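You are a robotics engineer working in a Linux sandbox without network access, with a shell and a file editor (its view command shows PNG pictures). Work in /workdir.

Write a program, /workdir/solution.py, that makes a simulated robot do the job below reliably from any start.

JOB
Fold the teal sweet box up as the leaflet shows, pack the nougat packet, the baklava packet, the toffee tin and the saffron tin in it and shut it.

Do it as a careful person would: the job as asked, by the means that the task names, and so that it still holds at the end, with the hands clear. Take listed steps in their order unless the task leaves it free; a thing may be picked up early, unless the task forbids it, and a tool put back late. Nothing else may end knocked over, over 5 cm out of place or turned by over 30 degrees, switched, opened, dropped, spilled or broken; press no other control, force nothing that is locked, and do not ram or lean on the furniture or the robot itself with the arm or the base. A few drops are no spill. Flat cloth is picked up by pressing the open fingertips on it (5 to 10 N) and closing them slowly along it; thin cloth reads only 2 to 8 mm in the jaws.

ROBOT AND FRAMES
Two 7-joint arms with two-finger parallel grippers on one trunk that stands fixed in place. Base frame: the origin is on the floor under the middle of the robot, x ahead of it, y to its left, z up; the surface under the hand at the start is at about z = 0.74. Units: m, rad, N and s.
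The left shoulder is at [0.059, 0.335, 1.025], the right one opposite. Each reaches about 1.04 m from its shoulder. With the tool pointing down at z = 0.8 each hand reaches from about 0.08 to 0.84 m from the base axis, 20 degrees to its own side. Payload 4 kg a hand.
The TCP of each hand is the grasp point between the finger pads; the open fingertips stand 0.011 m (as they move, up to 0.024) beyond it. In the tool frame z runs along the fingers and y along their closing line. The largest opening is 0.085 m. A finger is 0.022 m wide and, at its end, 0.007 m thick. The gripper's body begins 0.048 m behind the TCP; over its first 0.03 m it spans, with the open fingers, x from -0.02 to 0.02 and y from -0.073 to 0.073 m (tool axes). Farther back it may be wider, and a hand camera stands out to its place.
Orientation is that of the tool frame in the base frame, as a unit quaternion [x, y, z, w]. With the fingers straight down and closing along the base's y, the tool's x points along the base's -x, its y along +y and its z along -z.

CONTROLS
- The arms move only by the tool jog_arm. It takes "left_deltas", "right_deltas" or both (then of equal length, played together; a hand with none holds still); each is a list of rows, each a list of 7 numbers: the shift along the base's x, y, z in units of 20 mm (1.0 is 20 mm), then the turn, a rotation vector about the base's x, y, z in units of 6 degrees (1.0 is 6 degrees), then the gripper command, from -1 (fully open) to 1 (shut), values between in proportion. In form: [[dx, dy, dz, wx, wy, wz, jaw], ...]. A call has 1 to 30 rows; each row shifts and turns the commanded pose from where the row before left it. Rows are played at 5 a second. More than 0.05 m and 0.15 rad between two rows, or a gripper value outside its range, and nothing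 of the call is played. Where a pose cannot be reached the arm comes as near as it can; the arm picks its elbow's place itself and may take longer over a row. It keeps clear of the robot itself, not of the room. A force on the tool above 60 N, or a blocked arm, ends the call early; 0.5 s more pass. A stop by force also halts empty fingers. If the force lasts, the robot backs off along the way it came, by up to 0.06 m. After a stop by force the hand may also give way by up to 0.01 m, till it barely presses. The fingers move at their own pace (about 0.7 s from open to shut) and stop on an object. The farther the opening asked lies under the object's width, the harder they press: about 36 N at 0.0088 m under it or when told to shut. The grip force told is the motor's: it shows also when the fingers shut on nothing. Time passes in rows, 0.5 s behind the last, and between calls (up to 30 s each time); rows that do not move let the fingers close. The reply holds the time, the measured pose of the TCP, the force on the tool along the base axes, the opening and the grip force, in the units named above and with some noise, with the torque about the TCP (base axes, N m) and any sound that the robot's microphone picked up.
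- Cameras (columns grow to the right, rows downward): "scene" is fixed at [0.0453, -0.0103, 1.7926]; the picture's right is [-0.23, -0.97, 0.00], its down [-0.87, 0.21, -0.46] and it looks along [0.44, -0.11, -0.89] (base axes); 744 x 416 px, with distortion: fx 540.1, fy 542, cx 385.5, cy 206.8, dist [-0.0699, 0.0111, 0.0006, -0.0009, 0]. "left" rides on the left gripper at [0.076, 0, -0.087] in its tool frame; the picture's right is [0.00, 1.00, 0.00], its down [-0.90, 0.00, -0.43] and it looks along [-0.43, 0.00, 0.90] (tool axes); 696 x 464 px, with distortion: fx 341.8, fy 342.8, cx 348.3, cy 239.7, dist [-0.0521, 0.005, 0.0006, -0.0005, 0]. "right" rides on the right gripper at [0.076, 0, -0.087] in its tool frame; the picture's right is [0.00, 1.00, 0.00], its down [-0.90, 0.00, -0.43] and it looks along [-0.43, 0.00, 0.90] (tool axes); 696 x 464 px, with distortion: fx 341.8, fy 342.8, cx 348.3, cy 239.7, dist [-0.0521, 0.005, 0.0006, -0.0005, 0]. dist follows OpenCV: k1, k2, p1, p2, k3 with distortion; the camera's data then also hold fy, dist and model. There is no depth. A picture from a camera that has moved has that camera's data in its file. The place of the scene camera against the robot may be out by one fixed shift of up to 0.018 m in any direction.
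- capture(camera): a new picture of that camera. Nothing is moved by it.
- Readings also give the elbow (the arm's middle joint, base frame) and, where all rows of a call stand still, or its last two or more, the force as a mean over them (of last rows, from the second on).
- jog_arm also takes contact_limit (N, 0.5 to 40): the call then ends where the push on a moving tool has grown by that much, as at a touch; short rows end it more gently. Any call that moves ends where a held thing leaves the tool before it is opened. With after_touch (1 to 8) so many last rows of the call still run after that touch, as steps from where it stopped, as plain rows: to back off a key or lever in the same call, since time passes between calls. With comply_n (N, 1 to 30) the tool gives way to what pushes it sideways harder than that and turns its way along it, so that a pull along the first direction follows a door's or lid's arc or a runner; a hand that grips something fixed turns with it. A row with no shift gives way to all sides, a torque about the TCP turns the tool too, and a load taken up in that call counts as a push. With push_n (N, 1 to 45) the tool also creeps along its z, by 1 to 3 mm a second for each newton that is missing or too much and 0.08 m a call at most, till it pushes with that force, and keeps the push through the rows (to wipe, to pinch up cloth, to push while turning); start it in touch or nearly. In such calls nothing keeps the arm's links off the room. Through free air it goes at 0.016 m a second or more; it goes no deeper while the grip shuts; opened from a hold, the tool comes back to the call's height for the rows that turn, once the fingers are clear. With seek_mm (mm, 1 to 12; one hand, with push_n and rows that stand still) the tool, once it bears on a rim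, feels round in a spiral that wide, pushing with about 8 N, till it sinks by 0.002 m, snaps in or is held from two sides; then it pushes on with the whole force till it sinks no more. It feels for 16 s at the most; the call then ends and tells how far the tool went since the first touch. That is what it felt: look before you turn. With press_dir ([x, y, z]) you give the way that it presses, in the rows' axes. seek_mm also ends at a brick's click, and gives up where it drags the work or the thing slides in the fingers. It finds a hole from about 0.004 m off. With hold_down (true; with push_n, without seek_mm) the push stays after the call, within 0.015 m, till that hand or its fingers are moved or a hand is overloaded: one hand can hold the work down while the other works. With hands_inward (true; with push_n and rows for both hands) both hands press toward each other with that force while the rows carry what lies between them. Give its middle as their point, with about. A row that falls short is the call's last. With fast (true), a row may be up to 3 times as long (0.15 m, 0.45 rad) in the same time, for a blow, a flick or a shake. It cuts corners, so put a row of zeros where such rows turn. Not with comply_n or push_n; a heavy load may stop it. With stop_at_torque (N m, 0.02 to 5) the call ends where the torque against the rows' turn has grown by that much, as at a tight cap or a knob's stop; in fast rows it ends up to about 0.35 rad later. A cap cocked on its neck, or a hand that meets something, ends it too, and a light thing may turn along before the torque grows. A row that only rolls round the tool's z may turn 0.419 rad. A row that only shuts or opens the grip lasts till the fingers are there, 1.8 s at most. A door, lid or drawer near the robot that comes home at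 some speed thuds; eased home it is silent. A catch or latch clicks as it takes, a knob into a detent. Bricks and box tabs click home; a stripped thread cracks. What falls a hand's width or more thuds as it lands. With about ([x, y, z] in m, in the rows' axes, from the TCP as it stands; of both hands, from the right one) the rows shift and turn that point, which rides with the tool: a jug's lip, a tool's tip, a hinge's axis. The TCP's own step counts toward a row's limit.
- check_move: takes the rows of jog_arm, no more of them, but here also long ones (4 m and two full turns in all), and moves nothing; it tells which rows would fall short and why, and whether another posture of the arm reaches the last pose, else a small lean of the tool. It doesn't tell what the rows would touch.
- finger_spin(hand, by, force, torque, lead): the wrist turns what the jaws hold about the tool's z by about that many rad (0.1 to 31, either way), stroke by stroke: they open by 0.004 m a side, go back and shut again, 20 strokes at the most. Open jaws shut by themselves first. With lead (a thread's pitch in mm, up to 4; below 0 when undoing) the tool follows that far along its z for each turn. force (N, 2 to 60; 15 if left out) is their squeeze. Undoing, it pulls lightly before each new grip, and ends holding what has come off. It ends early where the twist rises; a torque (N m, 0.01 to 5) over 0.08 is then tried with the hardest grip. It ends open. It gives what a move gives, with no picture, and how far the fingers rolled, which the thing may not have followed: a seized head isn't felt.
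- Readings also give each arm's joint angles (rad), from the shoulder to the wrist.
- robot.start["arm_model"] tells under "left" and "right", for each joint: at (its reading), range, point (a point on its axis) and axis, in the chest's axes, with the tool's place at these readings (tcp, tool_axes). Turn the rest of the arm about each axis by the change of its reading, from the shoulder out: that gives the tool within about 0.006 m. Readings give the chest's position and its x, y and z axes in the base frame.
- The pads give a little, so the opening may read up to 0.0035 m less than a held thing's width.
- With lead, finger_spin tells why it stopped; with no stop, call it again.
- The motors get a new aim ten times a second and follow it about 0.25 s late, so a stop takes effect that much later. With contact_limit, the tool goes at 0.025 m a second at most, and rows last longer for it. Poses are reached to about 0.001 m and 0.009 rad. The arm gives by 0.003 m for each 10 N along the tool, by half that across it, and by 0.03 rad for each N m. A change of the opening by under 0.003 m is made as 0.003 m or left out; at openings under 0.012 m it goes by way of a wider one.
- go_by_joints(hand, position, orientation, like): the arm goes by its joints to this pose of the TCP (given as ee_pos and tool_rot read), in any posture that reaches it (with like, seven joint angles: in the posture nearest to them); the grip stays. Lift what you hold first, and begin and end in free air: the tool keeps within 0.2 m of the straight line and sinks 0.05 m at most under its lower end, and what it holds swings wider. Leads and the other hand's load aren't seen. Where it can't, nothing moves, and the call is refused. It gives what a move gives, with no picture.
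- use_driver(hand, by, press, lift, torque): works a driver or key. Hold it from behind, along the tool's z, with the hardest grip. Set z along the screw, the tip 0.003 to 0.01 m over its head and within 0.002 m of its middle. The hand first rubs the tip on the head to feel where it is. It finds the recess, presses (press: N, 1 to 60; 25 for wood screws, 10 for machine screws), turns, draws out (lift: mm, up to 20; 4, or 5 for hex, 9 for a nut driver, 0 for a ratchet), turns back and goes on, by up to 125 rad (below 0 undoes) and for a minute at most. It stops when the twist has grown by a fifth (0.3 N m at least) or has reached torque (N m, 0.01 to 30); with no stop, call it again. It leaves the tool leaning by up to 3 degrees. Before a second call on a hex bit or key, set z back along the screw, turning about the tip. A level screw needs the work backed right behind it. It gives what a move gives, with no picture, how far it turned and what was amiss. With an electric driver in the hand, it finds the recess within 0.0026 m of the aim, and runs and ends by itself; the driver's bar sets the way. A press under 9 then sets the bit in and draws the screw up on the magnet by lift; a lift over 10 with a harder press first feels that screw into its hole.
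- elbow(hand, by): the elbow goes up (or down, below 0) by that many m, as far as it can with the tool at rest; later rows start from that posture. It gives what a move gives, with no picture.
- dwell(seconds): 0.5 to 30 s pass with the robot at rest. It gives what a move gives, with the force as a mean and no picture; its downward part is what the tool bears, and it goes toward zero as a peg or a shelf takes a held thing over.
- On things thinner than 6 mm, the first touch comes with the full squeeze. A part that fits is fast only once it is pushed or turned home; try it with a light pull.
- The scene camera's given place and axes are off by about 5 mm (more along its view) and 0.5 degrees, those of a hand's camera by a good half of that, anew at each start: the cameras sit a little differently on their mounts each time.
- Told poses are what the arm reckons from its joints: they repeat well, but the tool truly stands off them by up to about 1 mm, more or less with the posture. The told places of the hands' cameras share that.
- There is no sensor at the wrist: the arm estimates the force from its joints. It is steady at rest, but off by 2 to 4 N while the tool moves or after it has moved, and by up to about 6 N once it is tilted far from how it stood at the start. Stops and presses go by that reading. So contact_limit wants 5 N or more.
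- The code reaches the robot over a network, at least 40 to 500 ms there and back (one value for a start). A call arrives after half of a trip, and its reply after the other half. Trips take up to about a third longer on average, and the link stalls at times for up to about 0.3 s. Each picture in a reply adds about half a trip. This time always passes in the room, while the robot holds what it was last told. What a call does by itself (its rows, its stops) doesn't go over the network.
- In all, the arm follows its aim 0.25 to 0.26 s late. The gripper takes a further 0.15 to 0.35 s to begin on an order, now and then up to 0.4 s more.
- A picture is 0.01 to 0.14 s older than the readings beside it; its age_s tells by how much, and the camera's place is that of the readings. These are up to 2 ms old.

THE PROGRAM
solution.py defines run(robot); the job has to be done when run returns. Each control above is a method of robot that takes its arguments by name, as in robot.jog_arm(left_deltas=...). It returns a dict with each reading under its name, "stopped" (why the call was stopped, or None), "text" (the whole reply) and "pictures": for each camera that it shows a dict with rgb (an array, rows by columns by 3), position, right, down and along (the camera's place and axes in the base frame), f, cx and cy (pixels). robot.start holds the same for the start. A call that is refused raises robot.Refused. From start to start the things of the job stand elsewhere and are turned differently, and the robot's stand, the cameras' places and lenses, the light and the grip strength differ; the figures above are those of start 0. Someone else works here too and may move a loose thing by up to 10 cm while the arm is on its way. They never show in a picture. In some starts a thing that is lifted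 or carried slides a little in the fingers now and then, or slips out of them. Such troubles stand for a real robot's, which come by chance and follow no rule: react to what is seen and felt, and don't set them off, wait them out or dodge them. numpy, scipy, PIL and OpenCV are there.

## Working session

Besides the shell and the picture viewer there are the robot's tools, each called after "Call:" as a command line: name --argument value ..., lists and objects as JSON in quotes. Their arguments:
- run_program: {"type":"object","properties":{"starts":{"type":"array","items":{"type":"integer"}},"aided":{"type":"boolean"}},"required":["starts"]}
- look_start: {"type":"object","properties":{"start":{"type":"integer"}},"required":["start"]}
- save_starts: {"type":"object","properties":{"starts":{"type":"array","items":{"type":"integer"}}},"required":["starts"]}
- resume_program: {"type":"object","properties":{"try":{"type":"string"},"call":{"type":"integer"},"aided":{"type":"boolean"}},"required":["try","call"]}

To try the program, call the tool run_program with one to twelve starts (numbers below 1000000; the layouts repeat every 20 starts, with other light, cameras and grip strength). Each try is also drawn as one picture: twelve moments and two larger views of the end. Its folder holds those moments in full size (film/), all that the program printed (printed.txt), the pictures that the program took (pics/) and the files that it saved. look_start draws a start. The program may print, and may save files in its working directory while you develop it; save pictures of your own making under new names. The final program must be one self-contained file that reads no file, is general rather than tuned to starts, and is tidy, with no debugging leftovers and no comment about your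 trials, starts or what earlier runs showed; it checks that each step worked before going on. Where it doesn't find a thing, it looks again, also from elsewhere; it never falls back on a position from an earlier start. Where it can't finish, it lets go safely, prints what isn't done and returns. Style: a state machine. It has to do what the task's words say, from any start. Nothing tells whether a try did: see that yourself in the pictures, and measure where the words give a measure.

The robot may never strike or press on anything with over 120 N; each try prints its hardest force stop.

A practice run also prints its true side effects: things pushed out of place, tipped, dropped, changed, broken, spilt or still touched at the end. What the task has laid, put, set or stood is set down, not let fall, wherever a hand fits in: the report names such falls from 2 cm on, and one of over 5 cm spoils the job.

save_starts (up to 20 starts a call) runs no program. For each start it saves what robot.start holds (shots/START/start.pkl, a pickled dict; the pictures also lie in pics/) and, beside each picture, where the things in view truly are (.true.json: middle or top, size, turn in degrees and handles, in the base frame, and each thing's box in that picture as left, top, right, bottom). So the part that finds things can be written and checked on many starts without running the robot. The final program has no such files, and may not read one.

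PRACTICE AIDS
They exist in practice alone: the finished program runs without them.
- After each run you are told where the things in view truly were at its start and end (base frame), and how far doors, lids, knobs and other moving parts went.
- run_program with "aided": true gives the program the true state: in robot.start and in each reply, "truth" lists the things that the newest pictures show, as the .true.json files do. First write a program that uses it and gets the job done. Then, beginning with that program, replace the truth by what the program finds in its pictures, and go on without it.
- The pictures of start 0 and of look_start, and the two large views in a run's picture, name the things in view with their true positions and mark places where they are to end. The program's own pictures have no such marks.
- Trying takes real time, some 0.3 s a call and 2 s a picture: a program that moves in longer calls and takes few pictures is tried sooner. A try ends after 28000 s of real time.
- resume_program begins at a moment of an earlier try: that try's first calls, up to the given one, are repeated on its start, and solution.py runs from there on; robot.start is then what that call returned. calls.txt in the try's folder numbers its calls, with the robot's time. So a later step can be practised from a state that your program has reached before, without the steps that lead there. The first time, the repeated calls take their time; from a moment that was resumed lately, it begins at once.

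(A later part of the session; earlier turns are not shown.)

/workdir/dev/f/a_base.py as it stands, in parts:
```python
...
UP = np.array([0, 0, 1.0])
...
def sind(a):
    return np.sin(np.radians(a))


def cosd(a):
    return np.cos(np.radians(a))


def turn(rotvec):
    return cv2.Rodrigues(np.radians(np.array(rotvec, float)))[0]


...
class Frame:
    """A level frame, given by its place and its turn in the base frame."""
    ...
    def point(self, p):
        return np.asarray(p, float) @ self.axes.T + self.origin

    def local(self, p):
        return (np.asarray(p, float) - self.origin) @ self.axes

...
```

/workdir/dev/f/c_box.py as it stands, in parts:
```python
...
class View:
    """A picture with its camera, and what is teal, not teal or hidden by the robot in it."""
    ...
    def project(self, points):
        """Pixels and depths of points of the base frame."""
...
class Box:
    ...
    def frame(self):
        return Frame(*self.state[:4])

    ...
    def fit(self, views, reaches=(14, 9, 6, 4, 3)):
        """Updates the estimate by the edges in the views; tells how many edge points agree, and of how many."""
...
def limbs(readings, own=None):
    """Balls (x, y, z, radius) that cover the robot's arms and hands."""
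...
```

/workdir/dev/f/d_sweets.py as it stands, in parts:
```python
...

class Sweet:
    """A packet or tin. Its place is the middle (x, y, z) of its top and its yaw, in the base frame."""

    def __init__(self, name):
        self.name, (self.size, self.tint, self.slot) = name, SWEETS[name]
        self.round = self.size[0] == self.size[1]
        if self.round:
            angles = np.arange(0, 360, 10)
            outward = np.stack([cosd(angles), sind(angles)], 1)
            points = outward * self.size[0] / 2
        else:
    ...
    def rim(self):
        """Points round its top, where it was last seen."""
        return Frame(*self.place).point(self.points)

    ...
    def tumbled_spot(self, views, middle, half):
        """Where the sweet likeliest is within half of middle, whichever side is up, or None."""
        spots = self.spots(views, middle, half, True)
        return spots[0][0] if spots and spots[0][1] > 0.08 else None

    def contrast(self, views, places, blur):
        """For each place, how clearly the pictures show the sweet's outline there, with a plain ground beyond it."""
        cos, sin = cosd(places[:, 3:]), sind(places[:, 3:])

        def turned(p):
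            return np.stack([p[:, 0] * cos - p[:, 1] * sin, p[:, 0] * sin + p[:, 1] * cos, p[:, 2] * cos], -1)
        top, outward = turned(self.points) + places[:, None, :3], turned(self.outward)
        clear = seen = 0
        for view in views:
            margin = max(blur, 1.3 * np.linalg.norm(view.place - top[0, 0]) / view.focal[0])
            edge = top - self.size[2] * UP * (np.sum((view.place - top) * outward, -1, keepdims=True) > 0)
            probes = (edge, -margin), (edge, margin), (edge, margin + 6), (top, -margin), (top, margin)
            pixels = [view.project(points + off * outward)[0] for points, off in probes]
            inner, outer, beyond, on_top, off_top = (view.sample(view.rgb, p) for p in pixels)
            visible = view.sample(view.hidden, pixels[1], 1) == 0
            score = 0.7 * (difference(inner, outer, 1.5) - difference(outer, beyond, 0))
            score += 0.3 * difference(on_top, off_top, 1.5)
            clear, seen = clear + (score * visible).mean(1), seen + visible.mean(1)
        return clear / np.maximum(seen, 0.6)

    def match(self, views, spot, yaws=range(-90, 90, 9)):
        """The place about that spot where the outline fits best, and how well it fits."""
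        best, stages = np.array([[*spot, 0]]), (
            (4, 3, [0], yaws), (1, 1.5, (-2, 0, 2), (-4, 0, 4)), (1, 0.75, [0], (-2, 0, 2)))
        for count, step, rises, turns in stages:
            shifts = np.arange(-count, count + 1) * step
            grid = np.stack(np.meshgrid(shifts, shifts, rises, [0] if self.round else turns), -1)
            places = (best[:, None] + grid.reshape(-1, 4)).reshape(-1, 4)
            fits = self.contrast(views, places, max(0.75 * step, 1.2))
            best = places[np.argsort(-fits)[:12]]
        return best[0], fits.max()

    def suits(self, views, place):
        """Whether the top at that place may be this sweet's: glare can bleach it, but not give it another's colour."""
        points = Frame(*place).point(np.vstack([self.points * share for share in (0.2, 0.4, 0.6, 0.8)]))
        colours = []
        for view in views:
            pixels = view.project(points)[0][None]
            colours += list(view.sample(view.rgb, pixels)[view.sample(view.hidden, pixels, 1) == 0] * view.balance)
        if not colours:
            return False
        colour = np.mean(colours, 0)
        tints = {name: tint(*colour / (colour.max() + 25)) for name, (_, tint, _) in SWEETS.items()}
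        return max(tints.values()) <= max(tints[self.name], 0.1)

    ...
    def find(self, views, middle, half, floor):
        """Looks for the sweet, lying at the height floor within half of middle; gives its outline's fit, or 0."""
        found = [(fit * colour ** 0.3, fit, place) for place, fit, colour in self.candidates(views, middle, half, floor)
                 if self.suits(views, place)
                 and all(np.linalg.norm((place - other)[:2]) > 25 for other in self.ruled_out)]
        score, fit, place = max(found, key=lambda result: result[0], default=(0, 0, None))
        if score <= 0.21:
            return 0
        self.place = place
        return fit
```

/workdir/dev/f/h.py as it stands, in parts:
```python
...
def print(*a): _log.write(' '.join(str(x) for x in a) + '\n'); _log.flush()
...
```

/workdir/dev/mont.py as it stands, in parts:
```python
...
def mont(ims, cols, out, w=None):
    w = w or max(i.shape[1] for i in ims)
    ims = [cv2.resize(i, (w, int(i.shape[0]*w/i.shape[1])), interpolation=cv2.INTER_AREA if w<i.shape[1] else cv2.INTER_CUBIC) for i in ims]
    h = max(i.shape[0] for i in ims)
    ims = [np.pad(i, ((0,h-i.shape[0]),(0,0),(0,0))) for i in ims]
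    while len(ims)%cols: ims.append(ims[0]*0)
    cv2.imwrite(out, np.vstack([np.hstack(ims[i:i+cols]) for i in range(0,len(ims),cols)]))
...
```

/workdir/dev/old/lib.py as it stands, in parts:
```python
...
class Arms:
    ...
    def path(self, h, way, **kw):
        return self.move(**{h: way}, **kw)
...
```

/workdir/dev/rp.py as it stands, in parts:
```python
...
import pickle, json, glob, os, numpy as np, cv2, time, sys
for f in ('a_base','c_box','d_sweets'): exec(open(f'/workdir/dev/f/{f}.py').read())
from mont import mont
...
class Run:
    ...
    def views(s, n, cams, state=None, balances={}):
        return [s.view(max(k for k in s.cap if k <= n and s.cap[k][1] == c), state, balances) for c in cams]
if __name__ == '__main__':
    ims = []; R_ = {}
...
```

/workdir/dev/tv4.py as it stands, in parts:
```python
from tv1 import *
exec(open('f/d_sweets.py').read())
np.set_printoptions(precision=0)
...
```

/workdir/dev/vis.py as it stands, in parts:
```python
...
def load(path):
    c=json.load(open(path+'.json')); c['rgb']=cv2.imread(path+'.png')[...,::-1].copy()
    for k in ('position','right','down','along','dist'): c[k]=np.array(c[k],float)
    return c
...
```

```bash
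cd /workdir; ls -d runs/0{39,40,41,42,43,44,45}* ; for d in runs/0{39,40,41,42,43,44}*; do echo $d; grep -h "DROP\|Setback\|FIND" $d/log.txt | cut -c1-150 | grep -v " t0\.\| t0$\|tNone" | head -24; done 2>/dev/null | head -120
```

```text
runs/039_start60
runs/040_start60
runs/041_start60
runs/042_start60
runs/043_start60
runs/044_start60
runs/045_start81
runs/045_start84
runs/045_start85
runs/045_start87
runs/045_start89
runs/045_start93
runs/039_start60
Setback in packing the sweets: stopped in row 9 (left hand): the held thing left the tool; the commanded pose is now the measured one
Setback in packing the sweets: stopped in row 11 (left hand): the held thing left the tool; the commanded pose is now the measured one
  FIND 76 bak True *e-1,0,0 f0.59 m0.92 true -117,-462,9 y-121.0 t4
  FIND 78 bak True *e0,0,0 f0.62 m0.70 e-1,0,0 f0.62 m0.15 true -117,-462,9 y-121.0 t4
  FIND 80 bak True *e0,0,-1 f0.65 m0.74 e0,0,-1 f0.64 m0.15 true -117,-462,9 y-121.0 t4
DROP baklava packet -92 -30 80
Setback in packing the sweets: dropped on purpose
  FIND 95 bak True *e-5,-2,10 f0.30 m0.42 e-5,-36,30 f0.31 m0.15 e-15,62,-6 f0.26 m0.07 e-34,-438,86 f0.16 m0.15 true -82,-29,26 y-91.0 t90
  FIND 97 bak True *e-10,-22,-1 f0.34 m0.60 e4,-78,-1 f0.36 m0.06 e-10,-2,1 f0.32 m0.15 true -82,-29,26 y-91.0 t90
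  FIND 99 bak True *e10,-2,-1 f0.39 m0.65 e2,-60,1 f0.34 m0.05 e-11,-29,1 f0.36 m0.15 true -82,-29,26 y-91.0 t90
  FIND 101 bak True *e-15,-17,1 f0.44 m0.63 e-1,-16,-1 f0.38 m0.15 true -82,-29,26 y-91.0 t90
  FIND 103 bak True *e13,-3,-1 f0.39 m0.65 e8,57,-1 f0.35 m0.07 e-9,-26,1 f0.38 m0.15 true -82,-29,26 y-91.0 t90
Setback in packing the sweets: the baklava packet keeps moving
  FIND 111 bak True *e-4,-3,21 f0.29 m0.43 e-5,-36,30 f0.31 m0.14 e-17,61,-2 f0.26 m0.07 e-1,-5,24 f0.27 m0.15 true -82,-29,26 y-91.0 t90
  FIND 113 bak True *e-1,22,-1 f0.37 m0.59 e0,59,-1 f0.38 m0.05 e-2,0,-1 f0.34 m0.15 true -82,-29,26 y-91.0 t90
  FIND 115 bak True *e-10,23,-1 f0.37 m0.65 e-139,62,-1 f0.51 m0.11 e5,61,-1 f0.34 m0.06 e-10,26,-1 f0.38 m0.15 true -82,-29,26 y-91.0 t90
Setback in packing the sweets: the fingers didn't get the baklava packet
  FIND 127 bak True *e-4,-2,21 f0.29 m0.43 e-4,-37,30 f0.32 m0.14 e-11,82,-1 f0.26 m0.07 true -82,-29,26 y-91.0 t90
  FIND 129 bak True *e0,20,-1 f0.36 m0.59 e1,57,-1 f0.36 m0.05 e-1,-3,-1 f0.33 m0.15 true -82,-29,26 y-91.0 t90
  FIND 131 bak True *e-10,27,-1 f0.39 m0.64 e-139,70,-1 f0.49 m0.11 e2,-35,1 f0.31 m0.06 e-10,26,-1 f0.38 m0.15 true -82,-29,26 y-91.0 t90
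  FIND 133 bak True *e-7,24,-1 f0.38 m0.65 e-138,58,1 f0.55 m0.10 e5,-59,3 f0.38 m0.05 e-7,24,-1 f0.38 m0.15 true -82,-29,26 y-91.0 t90
Setback in packing the sweets: the fingers didn't get the baklava packet
  FIND 145 bak True *e-19,15,-1 f0.30 m0.43 e-8,-32,30 f0.32 m0.16 e-17,61,-3 f0.27 m0.05 true -82,-29,26 y-91.0 t90
  FIND 147 bak True *e-6,21,-1 f0.36 m0.59 e-6,21,-1 f0.37 m0.15 true -82,-29,26 y-91.0 t90
runs/040_start60
DROP toffee tin 20 84 79
Setback in packing the sweets: dropped on purpose
  FIND 41 tof False e8,0,0 f0.27 m0.21 e-83,326,0 f0.06 m0.15 true 15,72,29 y-2.0 t90
  FIND 45 tof False e10,9,0 f0.37 m0.18 e-98,332,0 f0.06 m0.15 true 15,72,29 y-2.0 t90
  FIND 49 tof False e11,10,0 f0.34 m0.18 e-103,327,0 f0.06 m0.15 true 15,71,29 y-2.0 t90
  FIND 53 tof True *e-1,9,0 f0.32 m0.36 e-87,331,0 f0.10 m0.15 true 14,72,29 y-2.0 t90
  FIND 56 tof False e-2,1,0 f0.27 m0.44 e-3,0,0 f0.27 m0.15 true 14,72,29 y-2.0 t90
Setback in packing the sweets: the toffee tin isn't where it was seen
  FIND 64 tof False e8,0,0 f0.26 m0.21 e5,9,0 f0.35 m0.15 true 15,72,29 y-2.0 t90
  FIND 68 tof False e11,9,0 f0.37 m0.18 e11,9,0 f0.37 m0.15 true 16,72,29 y-2.0 t90
  FIND 72 tof False e11,10,0 f0.33 m0.18 e11,10,0 f0.33 m0.15 true 15,71,29 y-2.0 t90
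  FIND 76 tof False e6,9,0 f0.32 m0.35 e6,9,0 f0.32 m0.15 true 14,72,29 y-2.0 t90
Setback in packing the sweets: the toffee tin isn't seen lying flat
  FIND 89 tof True *e-2,-2,0 f0.47 m0.55 e13,43,0 f0.28 m0.15 true 14,37,12 y-69.0 t180
  FIND 91 tof True *e0,1,0 f0.68 m0.17 e0,1,0 f0.68 m0.15 true 14,37,12 y-69.0 t180
  FIND 93 tof True *e0,0,0 f0.70 m0.50 e0,1,0 f0.69 m0.15 true 14,37,12 y-69.0 t180
  FIND 104 tof True e-5,-3,0 f0.19 m0.09 *e0,0,0 f0.66 m0.15 true 38,45,12 y-69.0 t180
  FIND 108 bak True *e-1,0,0 f0.60 m0.92 true -117,-462,9 y-121.0 t4
  FIND 110 bak True *e0,0,0 f0.61 m0.70 e-1,0,-1 f0.60 m0.15 true -117,-462,9 y-121.0 t4
  FIND 112 bak True *e-1,0,-1 f0.65 m0.73 e0,-1,0 f0.64 m0.15 true -117,-462,9 y-121.0 t4
DROP baklava packet -92 -30 80
Setback in packing the sweets: dropped on purpose
  FIND 127 bak True *e-18,12,-4 f0.31 m0.45 e-10,-31,31 f0.32 m0.16 e-17,64,4 f0.27 m0.04 e-37,-438,87 f0.16 m0.15 true -79,-29,26 y-92.0 t90
  FIND 129 bak True *e-6,0,0 f0.41 m0.59 e-5,22,0 f0.41 m0.15 true -79,-29,26 y-92.0 t90
runs/041_start60
DROP nougat packet 20 100 79
Setback in packing the sweets: dropped on purpose
  FIND 22 nou False e218,-443,87 f0.32 m0.04 e77,119,-90 f0.13 m0.15 true 21,183,10 y-92.0 t180
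  FIND 26 nou False e40,-259,-81 f0.31 m0.06 e212,-443,81 f0.31 m0.05 e74,110,11 f0.18 m0.15 true 21,183,10 y-92.0 t180
  FIND 30 nou False e199,-315,0 f0.29 m0.04 e65,119,-88 f0.13 m0.15 true 21,182,10 y-92.0 t180
  FIND 34 nou False e217,-444,81 f0.37 m0.05 e65,113,-90 f0.26 m0.15 true 20,183,10 y-92.0 t180
Setback in packing the sweets: the nougat packet isn't seen lying flat
  FIND 42 nou False e217,-444,81 f0.35 m0.04 e78,118,-90 f0.13 m0.15 true 20,183,10 y-92.0 t180
  FIND 46 nou False e42,-286,87 f0.30 m0.06 e212,-443,81 f0.31 m0.05 e79,119,88 f0.20 m0.15 true 21,183,10 y-92.0 t180
  FIND 50 nou False e198,-315,2 f0.29 m0.04 e72,119,-90 f0.13 m0.15 true 21,183,10 y-92.0 t180
  FIND 54 nou False e219,-444,81 f0.36 m0.05 e58,110,-90 f0.25 m0.15 true 20,183,10 y-92.0 t180
Setback in packing the sweets: the nougat packet isn't seen lying flat
  FIND 62 nou False e217,-444,86 f0.33 m0.04 e62,119,-90 f0.13 m0.15 true 20,183,10 y-92.0 t180
  FIND 66 nou False e42,-259,-79 f0.31 m0.06 e218,-444,81 f0.36 m0.04 e68,119,-88 f0.18 m0.15 true 21,183,10 y-92.0 t180
  FIND 70 nou False e199,-315,0 f0.28 m0.04 e72,118,-90 f0.13 m0.15 true 21,183,10 y-92.0 t180
  FIND 74 nou False e219,-444,81 f0.37 m0.05 e59,110,89 f0.25 m0.15 true 20,183,10 y-92.0 t180
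Setback in packing the sweets: the nougat packet isn't seen lying flat
  FIND 82 nou False e217,-444,81 f0.34 m0.04 e71,119,-88 f0.13 m0.15 true 20,183,10 y-92.0 t180
  FIND 86 nou False e39,-259,-81 f0.31 m0.06 e211,-443,81 f0.31 m0.04 e70,134,11 f0.18 m0.15 true 21,183,10 y-92.0 t180
  FIND 90 nou False e199,-315,0 f0.30 m0.04 e72,118,-90 f0.14 m0.15 true 21,183,10 y-92.0 t180
  FIND 94 nou False e216,-444,81 f0.37 m0.05 e57,110,-90 f0.25 m0.15 true 20,183,10 y-92.0 t180
Setback in packing the sweets: the nougat packet isn't seen lying flat
  FIND 102 nou False e217,-444,81 f0.33 m0.04 e78,118,-88 f0.13 m0.15 true 20,183,10 y-92.0 t180
  FIND 106 nou False e40,-259,-81 f0.31 m0.06 e219,-445,81 f0.36 m0.05 e-104,-282,7 f0.32 m0.04 e79,120,88 f0.19 m0.15 true 21,183,10 y-92.0 t180
runs/042_start60
DROP nougat packet 20 100 79
Setback in packing the sweets: dropped on purpose
  FIND 22 nou False e218,-446,81 f0.33 m0.04 e70,116,-90 f0.13 m0.15 true 20,185,10 y-92.0 t180
  FIND 26 nou False e43,-261,-79 f0.31 m0.06 e213,-445,81 f0.31 m0.05 e75,108,11 f0.18 m0.15 true 20,185,10 y-92.0 t180
  FIND 30 nou False e73,117,-90 f0.14 m0.15 true 20,185,10 y-92.0 t180
  FIND 34 nou False e218,-446,81 f0.37 m0.05 e65,109,-90 f0.26 m0.15 true 19,185,10 y-92.0 t180
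  FIND 34 nou True e218,-446,81 f0.37 m0.05 *e0,0,0 f0.66 m0.15 true 19,185,10 y-92.0 t180
  FIND 37 nou True *e0,-2,0 f0.68 m0.15 true 19,185,10 y-92.0 t180
  FIND 39 nou True *e1,-2,0 f0.68 m0.15 true 19,185,10 y-92.0 t180
  FIND 50 nou True *e0,1,0 f0.76 m0.15 true 35,-34,13 y-92.0 t180
Setback in packing the sweets: stopped in row 10 (left hand): the held thing left the tool; the commanded pose is now the measured one
  FIND 90 bak True *e-1,0,0 f0.60 m0.92 true -117,-462,9 y-121.0 t4
  FIND 92 bak True *e0,0,-1 f0.63 m0.70 e-1,0,-1 f0.62 m0.15 true -117,-462,9 y-121.0 t4
  FIND 94 bak True *e-1,-1,-1 f0.65 m0.73 e0,0,0 f0.66 m0.15 true -117,-462,9 y-121.0 t4
DROP baklava packet -150 -170 110
Setback in packing the sweets: dropped on purpose
Setback in packing the sweets: the baklava packet doesn't lie flat and free
Setback in packing the sweets: the baklava packet doesn't lie flat and free
Setback in packing the sweets: the baklava packet doesn't lie flat and free
Setback in packing the sweets: the baklava packet doesn't lie flat and free
Setback in packing the sweets: the baklava packet doesn't lie flat and free
Setback in packing the sweets: the baklava packet doesn't lie flat and free
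Setback in packing the sweets: the baklava packet doesn't lie flat and free
runs/043_start60
  FIND 23 bak True *e-1,0,0 f0.60 m0.92 true -117,-463,9 y-121.0 t4
  FIND 25 bak True *e0,0,0 f0.62 m0.69 e-1,0,-1 f0.61 m0.15 true -117,-463,9 y-121.0 t4
  FIND 27 bak True *e0,0,0 f0.66 m0.73 e0,0,0 f0.67 m0.15 true -117,-463,9 y-121.0 t4
DROP baklava packet -150 -170 110
Setback in packing the sweets: dropped on purpose
Setback in packing the sweets: stopped in row 11 (left hand): the held thing left the tool; the commanded pose is now the measured one
DROP saffron tin -152 -240 110
Setback in packing the sweets: dropped on purpose
DROP saffron tin 20 -190 160
Setback in packing the sweets: dropped on purpose
Setback in closing the lid and tucking its flap in: the lid sprang open
Setback in closing the lid and tucking its flap in: the lid sprang open
Setback in closing the lid and tucking its flap in: the lid sprang open
Setback in closing the lid and tucking its flap in: the lid sprang open
Setback in closing the lid and tucking its flap in: the lid sprang open
runs/044_start60
Setback in closing the lid and tucking its flap in: the lid has sunk back on the mat
Setback in closing the lid and tucking its flap in: broken off on purpose
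Setback in closing the lid and tucking its flap in: the lid sprang open
Setback in closing the lid and tucking its flap in: the box isn't seen well
```

```bash
cd /workdir/dev; cat ed.py; cat > /tmp/e1.py <<'EOF'
import sys; sys.path.insert(0,'/workdir/dev')
import os; os.chdir('/workdir/dev')
p='f/d_sweets.py'; s=open(p).read()
def sub(a,b):
    global s
    assert s.count(a)==1,(a,s.count(a)); s=s.replace(a,b)
sub('''    def contrast(self, views, places, blur):
        """For each place, how clearly the pictures show the sweet's outline there, with a plain ground beyond it."""
        cos, sin = cosd(places[:, 3:]), sind(places[:, 3:])

        def turned(p):
            return np.stack([p[:, 0] * cos - p[:, 1] * sin, p[:, 0] * sin + p[:, 1] * cos, p[:, 2] * cos], -1)
        top, outward = turned(self.points) + places[:, None, :3], turned(self.outward)
''','''    def contrast(self, views, places, slope, blur):
        """For each place, how clearly the pictures show the sweet's outline there, with a plain ground beyond it."""
        cos, sin = cosd(places[:, 3:]), sind(places[:, 3:])

        def turned(points):
            x, y, z = turn([0, -slope, 0]) @ points.T
            return np.stack(np.broadcast_arrays(x * cos - y * sin, x * sin + y * cos, z), -1)
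        top, outward, up = turned(self.points) + places[:, None, :3], turned(self.outward), turned(UP[None])
''')
sub("edge = top - self.size[2] * UP * (","edge = top - self.size[2] * up * (")
sub('''    def match(self, views, spot, yaws=range(-90, 90, 9)):
        """The place about that spot where the outline fits best, and how well it fits."""''','''    def match(self, views, spot, yaws=range(-90, 90, 9), slope=0):
        """The place about that spot where the outline fits best, with one end raised by slope, and how well it fits."""''')
sub("shifts, shifts, rises, [0] if self.round else turns)","shifts, shifts, rises, [0] if self.round and not slope else turns)")
sub("self.contrast(views, places, max(","self.contrast(views, places, slope, max(")
open(p,'w').write(s)
EOF
python3 /tmp/e1.py
cat > tl1.py <<'EOF'
from rp import *
d='/workdir/runs/058_start127/pics/'
def view(n):
    pic=json.load(open(d+n+'.json')); pic['rgb']=cv2.imread(d+n+'.png')[...,::-1]
    pos=np.array(pic['position'])*1000; ax=np.array([pic[k] for k in('right','down','along')])
    T=np.array([[0,1,0],[-0.9,0,-0.43],[-0.43,0,0.9]]); T/=np.linalg.norm(T,axis=1,keepdims=True); axes=ax.T@T
    r={'left_tool_rot':Rotation.from_matrix(axes).as_quat(),'left_ee_pos':(pos-axes@[76,0,-87])/1000,'left_elbow':[0,0,3],'left_finger_gap':0.07,
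       'right_tool_rot':[0,1,0,0],'right_ee_pos':[0.3,-0.6,1.1],'right_elbow':[0.2,-0.6,1.4],'right_finger_gap':0.07}
    return View('left',pic,limbs(r,'left'))
ims=[]
for n in sys.argv[1:]:
    v=view(n+'_left'); s=Sweet('nougat packet'); floor=747
    sp=s.tumbled_spot([v],np.array([650,90,floor+32.]),100); print(n,sp)
    im=cv2.imread(d+n+'_left.png')
    for slope in (0,15,25,35,45,55,70,90):
        t=time.time()
        z=floor+s.size[0]/2*sind(slope)+s.size[2]*cosd(slope)
        sp=s.tumbled_spot([v],np.array([650,90,z]),100)
        p,f=s.match([v],sp,range(-180,180,9),slope); print('  ',slope,p,round(f,2),round(time.time()-t,2))
        if slope==35:
            for q in v.project(Frame(*p).point(s.points@turn([0,-slope,0]).T))[0]: cv2.circle(im,tuple(int(x) for x in q),2,(0,0,255),-1)
    ims.append(im)
mont(ims,2,'/workdir/tmp/m.png',600)
EOF
ls ../runs/058_start127/pics | grep png | sed -n '/^23[0-9]/,/^37[0-9]/p' | tr '\n' ' '; python3 tl1.py 246 266 289
```

```text
def sub(p, *pairs):
    s=open(p).read()
    for a,b in zip(pairs[::2],pairs[1::2]):
        assert s.count(a)==1,(p,a,s.count(a)); s=s.replace(a,b)
    open(p,'w').write(s)
230_scene.png 231_left.png 232_right.png 234_left.png 236_left.png 245_scene.png 246_left.png 247_right.png 249_scene.png 250_left.png 251_right.png 253_scene.png 254_left.png 255_right.png 257_scene.png 258_left.png 259_right.png 261_scene.png 262_left.png 263_right.png 266_left.png 268_scene.png 269_left.png 270_right.png 272_scene.png 273_left.png 274_right.png 276_scene.png 277_left.png 278_right.png 280_scene.png 281_left.png 282_right.png 284_scene.png 285_left.png 286_right.png 289_left.png 291_scene.png 292_left.png 293_right.png 295_scene.png 296_left.png 297_right.png 299_right.png 301_right.png 312_scene.png 313_right.png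 317_right.png 319_scene.png 320_left.png 321_right.png 323_scene.png 324_left.png 325_right.png 327_scene.png 328_left.png 329_right.png 331_scene.png 332_left.png 333_right.png 336_left.png 338_scene.png 339_left.png 340_right.png 342_scene.png 343_left.png 344_right.png 346_scene.png 347_left.png 348_right.png 350_scene.png 351_left.png 352_right.png 354_scene.png 355_left.png 356_right.png 359_left.png 361_scene.png 362_left.png 363_right.png 365_scene.png 366_left.png 367_right.png 369_scene.png 370_left.png 246 [650. 114. 779.]
   0 [658.2 111.  767.   -2. ] 0.38 0.22
   15 [656.8 111.  775.3  -2. ] 0.41 0.22
   25 [655.2 111.8 781.1  -2. ] 0.39 0.23
   35 [636.5 112.8 789.8 177. ] 0.47 0.22
   45 [644.8 112.  791.2   0. ] 0.42 0.22
   55 [646.2 112.8 793.3 177. ] 0.39 0.22
   70 [655.2 112.  793.8 175. ] 0.39 0.3
   90 [ 651.5  115.   791.5 -157. ] 0.36 0.32
266 [654. 102. 779.]
   0 [ 666.    97.8  769.  -182. ] 0.27 0.31
   15 [646.2 103.8 779.3  96. ] 0.28 0.31
   25 [653.2  97.5 781.1  79. ] 0.3 0.31
   35 [650.   98.  789.8  88. ] 0.43 0.31
   45 [650.2  95.8 793.2  88. ] 0.48 0.28
   55 [648.8  98.8 793.3  83. ] 0.35 0.22
   70 [656.2 114.5 791.8 112. ] 0.34 0.23
   90 [663.8 115.2 791.5 160. ] 0.23 0.23
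289 [654.  98. 779.]
   0 [665.2  97.5 767.   -2. ] 0.28 0.2
   15 [655.5 102.5 779.3  77. ] 0.29 0.21
   25 [647.2  95.2 781.1  94. ] 0.29 0.22
   35 [649.5  97.5 789.8  88. ] 0.44 0.22
   45 [649.5  92.5 793.2  87. ] 0.59 0.22
   55 [648.   98.5 791.3  81. ] 0.38 0.22
   70 [655.5 115.  791.8 110. ] 0.35 0.21
   90 [663.8 115.  791.5 160. ] 0.24 0.21
```

```bash
cd /workdir/dev; cp old/f057/d_sweets.py f/d_sweets.py; cat > /tmp/e1.py <<'EOF'
import sys,os; sys.path.insert(0,'/workdir/dev'); os.chdir('/workdir/dev')
from ed import sub
sub('f/d_sweets.py',
'''class Sweet:
    """A packet or tin. Its place is the middle (x, y, z) of its top and its yaw, in the base frame."""
''','''def turned(points, places):
    """The points, turned as a sweet at each of those places is."""
    (x, y, z), yaw, slope = points.T, places[..., 3:4], places[..., 4:]
    x, z = x * cosd(slope) - z * sind(slope), x * sind(slope) + z * cosd(slope)
    return np.stack([x * cosd(yaw) - y * sind(yaw), x * sind(yaw) + y * cosd(yaw), z], -1)


class Sweet:
    """A packet or tin. Its place is the middle (x, y, z) of its top, its yaw and its slope, in the base frame."""
''',
'return Frame(*self.place).point(self.points)','return self.place[:3] + turned(self.points, self.place)',
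'''        cos, sin = cosd(places[:, 3:]), sind(places[:, 3:])

        def turned(p):
            return np.stack([p[:, 0] * cos - p[:, 1] * sin, p[:, 0] * sin + p[:, 1] * cos, p[:, 2] * cos], -1)
        top, outward = turned(self.points) + places[:, None, :3], turned(self.outward)
''','''        top, outward = places[:, None, :3] + turned(self.points, places), turned(self.outward, places)
        depth = self.size[2] * turned(UP[None], places)
''',
"edge = top - self.size[2] * UP * (","edge = top - depth * (",
'''    def match(self, views, spot, yaws=range(-90, 90, 9)):
        """The place about that spot where the outline fits best, and how well it fits."""
        best, stages = np.array([[*spot, 0]]), (
            (4, 3, [0], yaws), (1, 1.5, (-2, 0, 2), (-4, 0, 4)), (1, 0.75, [0], (-2, 0, 2)))
        for count, step, rises, turns in stages:
            shifts = np.arange(-count, count + 1) * step
            grid = np.stack(np.meshgrid(shifts, shifts, rises, [0] if self.round else turns), -1)
            places = (best[:, None] + grid.reshape(-1, 4)).reshape(-1, 4)
''','''    def match(self, views, spot, yaws=range(-90, 90, 9), slope=0):
        """The place about that spot and slope where the outline fits best, and how well it fits."""
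        best, stages = np.array([[*spot, 0, slope]]), (
            (4, 3, [0], yaws, [0]), (1, 1.5, (-2, 0, 2), (-4, 0, 4), (-3, 0, 3)), (1, 0.75, [0], (-2, 0, 2), (-2, 0, 2)))
        for count, step, rises, turns, slopes in stages:
            if not slope:
                turns, slopes = [0] if self.round else turns, [0]
            shifts = np.arange(-count, count + 1) * step
            grid = np.stack(np.meshgrid(shifts, shifts, rises, turns, slopes), -1)
            places = (best[:, None] + grid.reshape(-1, 5)).reshape(-1, 5)
''',
"points = Frame(*place).point(np.vstack([self.points * share for share in (0.2, 0.4, 0.6, 0.8)]))",
"points = place[:3] + turned(np.vstack([self.points * share for share in (0.2, 0.4, 0.6, 0.8)]), place)",
'''        self.place = place
        return fit
''','''        self.place = place
        return fit

    def leaning(self, views, floor):
        """The likeliest place near the last with one end on the floor and the other propped up, and its fit."""
        found = []
        for slope in range(15, 66, 10):
            height = floor + self.size[0] / 2 * sind(slope) + self.size[2] * cosd(slope)
            spot = self.tumbled_spot(views, np.array([*self.place[:2], height]), 48)
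            if spot is not None:
                found.append(self.match(views, spot, range(-180, 180, 9), slope))
        return max(found, key=lambda result: result[1], default=(None, 0))
''')
EOF
python3 /tmp/e1.py
cat > tl1.py <<'EOF'
from rp import *
def view(d,n):
    d='/workdir/runs/'+d+'/pics/'
    pic=json.load(open(d+n+'.json')); pic['rgb']=cv2.imread(d+n+'.png')[...,::-1]
    pos=np.array(pic['position'])*1000; ax=np.array([pic[k] for k in('right','down','along')])
    T=np.array([[0,1,0],[-0.9,0,-0.43],[-0.43,0,0.9]]); T/=np.linalg.norm(T,axis=1,keepdims=True); axes=ax.T@T
    r={'left_tool_rot':Rotation.from_matrix(axes).as_quat(),'left_ee_pos':(pos-axes@[76,0,-87])/1000,'left_elbow':[0,0,3],'left_finger_gap':0.07,
       'right_tool_rot':[0,1,0,0],'right_ee_pos':[0.3,-0.6,1.1],'right_elbow':[0.2,-0.6,1.4],'right_finger_gap':0.07}
    return View('left',pic,limbs(r,'left'))
def draw(v,s,p,txt):
    im=np.ascontiguousarray(v.rgb[...,::-1]).astype(np.uint8)
    if p is not None:
        for q in v.project(p[:3]+turned(s.points,p))[0]: cv2.circle(im,tuple(int(x) for x in q),2,(0,0,255),-1)
    cv2.putText(im,txt,(5,25),0,0.8,(0,0,255),2); return im
if __name__=='__main__':
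    ims=[]
    for n in '266 289 336 359 450 467'.split():
        try: v=view('058_start127',n+'_left')
        except Exception as e: print(n,e); continue
        s=Sweet('nougat packet'); s.place=np.array([655,105,767.,0,0]); t=time.time()
        p,f=s.leaning([v],747); print(n,p,round(f,2),round(time.time()-t,1)); ims.append(draw(v,s,p,f'{n} {f:.2f}'))
    mont(ims,3,'/workdir/tmp/m.png',500)
EOF
python3 tl1.py
cat > tl2.py <<'EOF'
from tl1 import *
ims=[]
for d in sys.argv[1:]:
    r=Run(d)
    for e in r.ev:
        if e[0]!='find' or len(e[2])>1 or e[5]!=132 or not e[9]: continue
        fr=Frame(*e[7][:4]); t=e[9]; c=fr.local(np.array(t['centre'])*1000)
        if np.abs(c[:2]).max()>170: continue
        vs=r.views(e[1],e[2],e[7],e[8]); s=Sweet(e[3]); s.place=np.array([*e[4][:4],0])
        flat=s.find(vs,e[4],132,e[6]); p,f=s.leaning(vs,e[6])
        print(d,e[1],e[3][:3],'true',c,t['yaw'],t.get('tilt'),'flat %.2f lean %.2f'%(flat,f),None if p is None else (fr.local(p[:3]),p[3:]))
EOF
python3 tl2.py 039_start60 040_start60 042_start60 043_start60
```

```text
266 [649.8  93.  793.2  88.   45. ] 0.57 2.3
289 [649.8  91.2 791.2  88.   44. ] 0.63 2.1
336 [649.5  91.  789.2  88.   43. ] 0.64 1.9
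359 [649.5  92.  791.2  88.   44. ] 0.64 1.8
450 None 0 0.2
467 None 0 0.2
039_start60 97 bak true [-81.8 -29.1  25.7] -91.0 90 flat 0.34 lean 0.38 (array([-75.9, -34.1,  34. ]), array([-92.,  25.]))
039_start60 99 bak true [-81.8 -29.1  25.7] -91.0 90 flat 0.39 lean 0.42 (array([-71.5, -31.5,  29. ]), array([88., 10.]))
039_start60 101 bak true [-81.8 -29.1  25.7] -91.0 90 flat 0.44 lean 0.48 (array([-96.1, -20.3,  40.9]), array([-90.,  32.]))
039_start60 103 bak true [-81.8 -29.1  25.7] -91.0 90 flat 0.39 lean 0.45 (array([-75.2, -32.6,  35.9]), array([-92.,  32.]))
039_start60 113 bak true [-82.1 -29.2  25.7] -91.0 90 flat 0.37 lean 0.39 (array([-80. , -27.6,  34. ]), array([81., 27.]))
039_start60 115 bak true [-82.1 -29.2  25.7] -91.0 90 flat 0.37 lean 0.44 (array([-94.9, -30.3,  35.9]), array([92., 32.]))
039_start60 129 bak true [-81.9 -29.3  25.7] -91.0 90 flat 0.36 lean 0.39 (array([-78.8,  -7.4,  40.2]), array([70., 50.]))
039_start60 131 bak true [-81.9 -29.3  25.7] -91.0 90 flat 0.39 lean 0.45 (array([-94. , -28.6,  34. ]), array([90., 27.]))
039_start60 133 bak true [-81.9 -29.3  25.7] -91.0 90 flat 0.38 lean 0.39 (array([-75.4, -31. ,  37.9]), array([88., 30.]))
039_start60 147 bak true [-81.8 -29.   25.7] -91.0 90 flat 0.36 lean 0.35 (array([-91.1, -28.3,  29. ]), array([-93.,  10.]))
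039_start60 149 bak true [-81.8 -29.   25.7] -91.0 90 flat 0.37 lean 0.43 (array([-70.1, -29.1,  35.9]), array([86., 30.]))
039_start60 163 bak true [-82.1 -28.8  25.7] -91.0 90 flat 0.37 lean 0.39 (array([-78.9, -26.2,  34. ]), array([84., 20.]))
039_start60 165 bak true [-82.1 -28.8  25.7] -91.0 90 flat 0.39 lean 0.46 (array([-93.8, -31.1,  35.9]), array([92., 34.]))
039_start60 179 bak true [-82.2 -29.1  25.7] -91.0 90 flat 0.36 lean 0.38 (array([-79.2, -29. ,  35.9]), array([81., 30.]))
039_start60 181 bak true [-82.2 -29.1  25.7] -91.0 90 flat 0.36 lean 0.44 (array([-94.2, -28.5,  34. ]), array([92., 26.]))
039_start60 183 bak true [-82.2 -29.1  25.7] -91.0 90 flat 0.39 lean 0.45 (array([-71.1, -24.2,  29. ]), array([-90.,  20.]))
039_start60 185 bak true [-82.2 -29.1  25.7] -91.0 90 flat 0.43 lean 0.50 (array([-96.2, -23.3,  38.4]), array([-92.,  66.]))
040_start60 56 tof true [14.4 71.8 28.7] -2.0 90 flat 0.00 lean 0.37 (array([15.1, 65.1, 31.8]), array([108.,  47.]))
040_start60 91 tof true [13.8 36.8 11.7] -69.0 180 flat 0.68 lean 0.67 (array([14.1, 43.1, 29.2]), array([-103.,   25.]))
040_start60 93 tof true [13.8 36.8 11.7] -69.0 180 flat 0.70 lean 0.67 (array([13.9, 41.5, 26.1]), array([-88.,  13.]))
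040_start60 129 bak true [-79.1 -29.1  25.7] -92.0 90 flat 0.41 lean 0.42 (array([-88.9, -27.9,  34. ]), array([92., 23.]))
040_start60 131 bak true [-79.1 -29.1  25.7] -92.0 90 flat 0.37 lean 0.45 (array([-92.3, -17.2,  40.7]), array([-95.,  42.]))
040_start60 145 bak true [-80.4 -27.3  25.7] -92.0 90 flat 0.37 lean 0.40 (array([-89.9, -26.8,  34. ]), array([94., 27.]))
040_start60 147 bak true [-80.4 -27.3  25.7] -92.0 90 flat 0.37 lean 0.46 (array([-76.1, -35.9,  34. ]), array([87., 23.]))
040_start60 161 bak true [-80.4 -25.2  25.7] -92.0 90 flat 0.39 lean 0.38 (array([-88.7, -16.9,  25. ]), array([92., 20.]))
040_start60 163 bak true [-80.4 -25.2  25.7] -92.0 90 flat 0.37 lean 0.45 (array([-76.5, -24.8,  33.9]), array([86., 32.]))
040_start60 177 bak true [-46.5 -24.3  12.7] -92.0 180 flat 0.72 lean 0.61 (array([-47.7, -25.4,  32. ]), array([-92.,  10.]))
040_start60 179 bak true [-46.5 -24.3  12.7] -92.0 180 flat 0.73 lean 0.64 (array([-46.3, -32.1,  32. ]), array([86., 20.]))
040_start60 215 saf true [-5.5 15.2 26.7] -143.0 43 flat 0.35 lean 0.54 (array([-7.7, 20.2, 32.8]), array([-76.,  42.]))
040_start60 217 saf true [-5.5 15.2 26.7] -143.0 43 flat 0.32 lean 0.55 (array([-7.7, 20.9, 32.8]), array([-77.,  44.]))
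042_start60 111 bak true [-143.9 -169.2    9.7] -108.0 0 flat 0.58 lean 0.63 (array([-145.2, -170. ,   27. ]), array([-110.,   10.]))
042_start60 113 bak true [-143.9 -169.2    9.7] -108.0 0 flat 0.69 lean 0.58 (array([-144.9, -177.5,   30. ]), array([69., 23.]))
043_start60 48 bak true [-144.1 -168.9    9.7] -102.0 0 flat 0.51 lean 0.63 (array([-144.6, -169.9,   27. ]), array([-103.,   10.]))
043_start60 50 bak true [-144.1 -168.9    9.7] -102.0 0 flat 0.66 lean 0.59 (array([-146.9, -176. ,   30. ]), array([83., 22.]))
043_start60 85 tof true [-20.  165.9   8.7] 48.0 0 flat 0.65 lean 0.66 (array([-18.6, 168.7,  23.1]), array([-113.,   10.]))
043_start60 87 tof true [-20.  165.9   8.7] 48.0 0 flat 0.69 lean 0.69 (array([-18.4, 169.7,  21.1]), array([-105.,   15.]))
```

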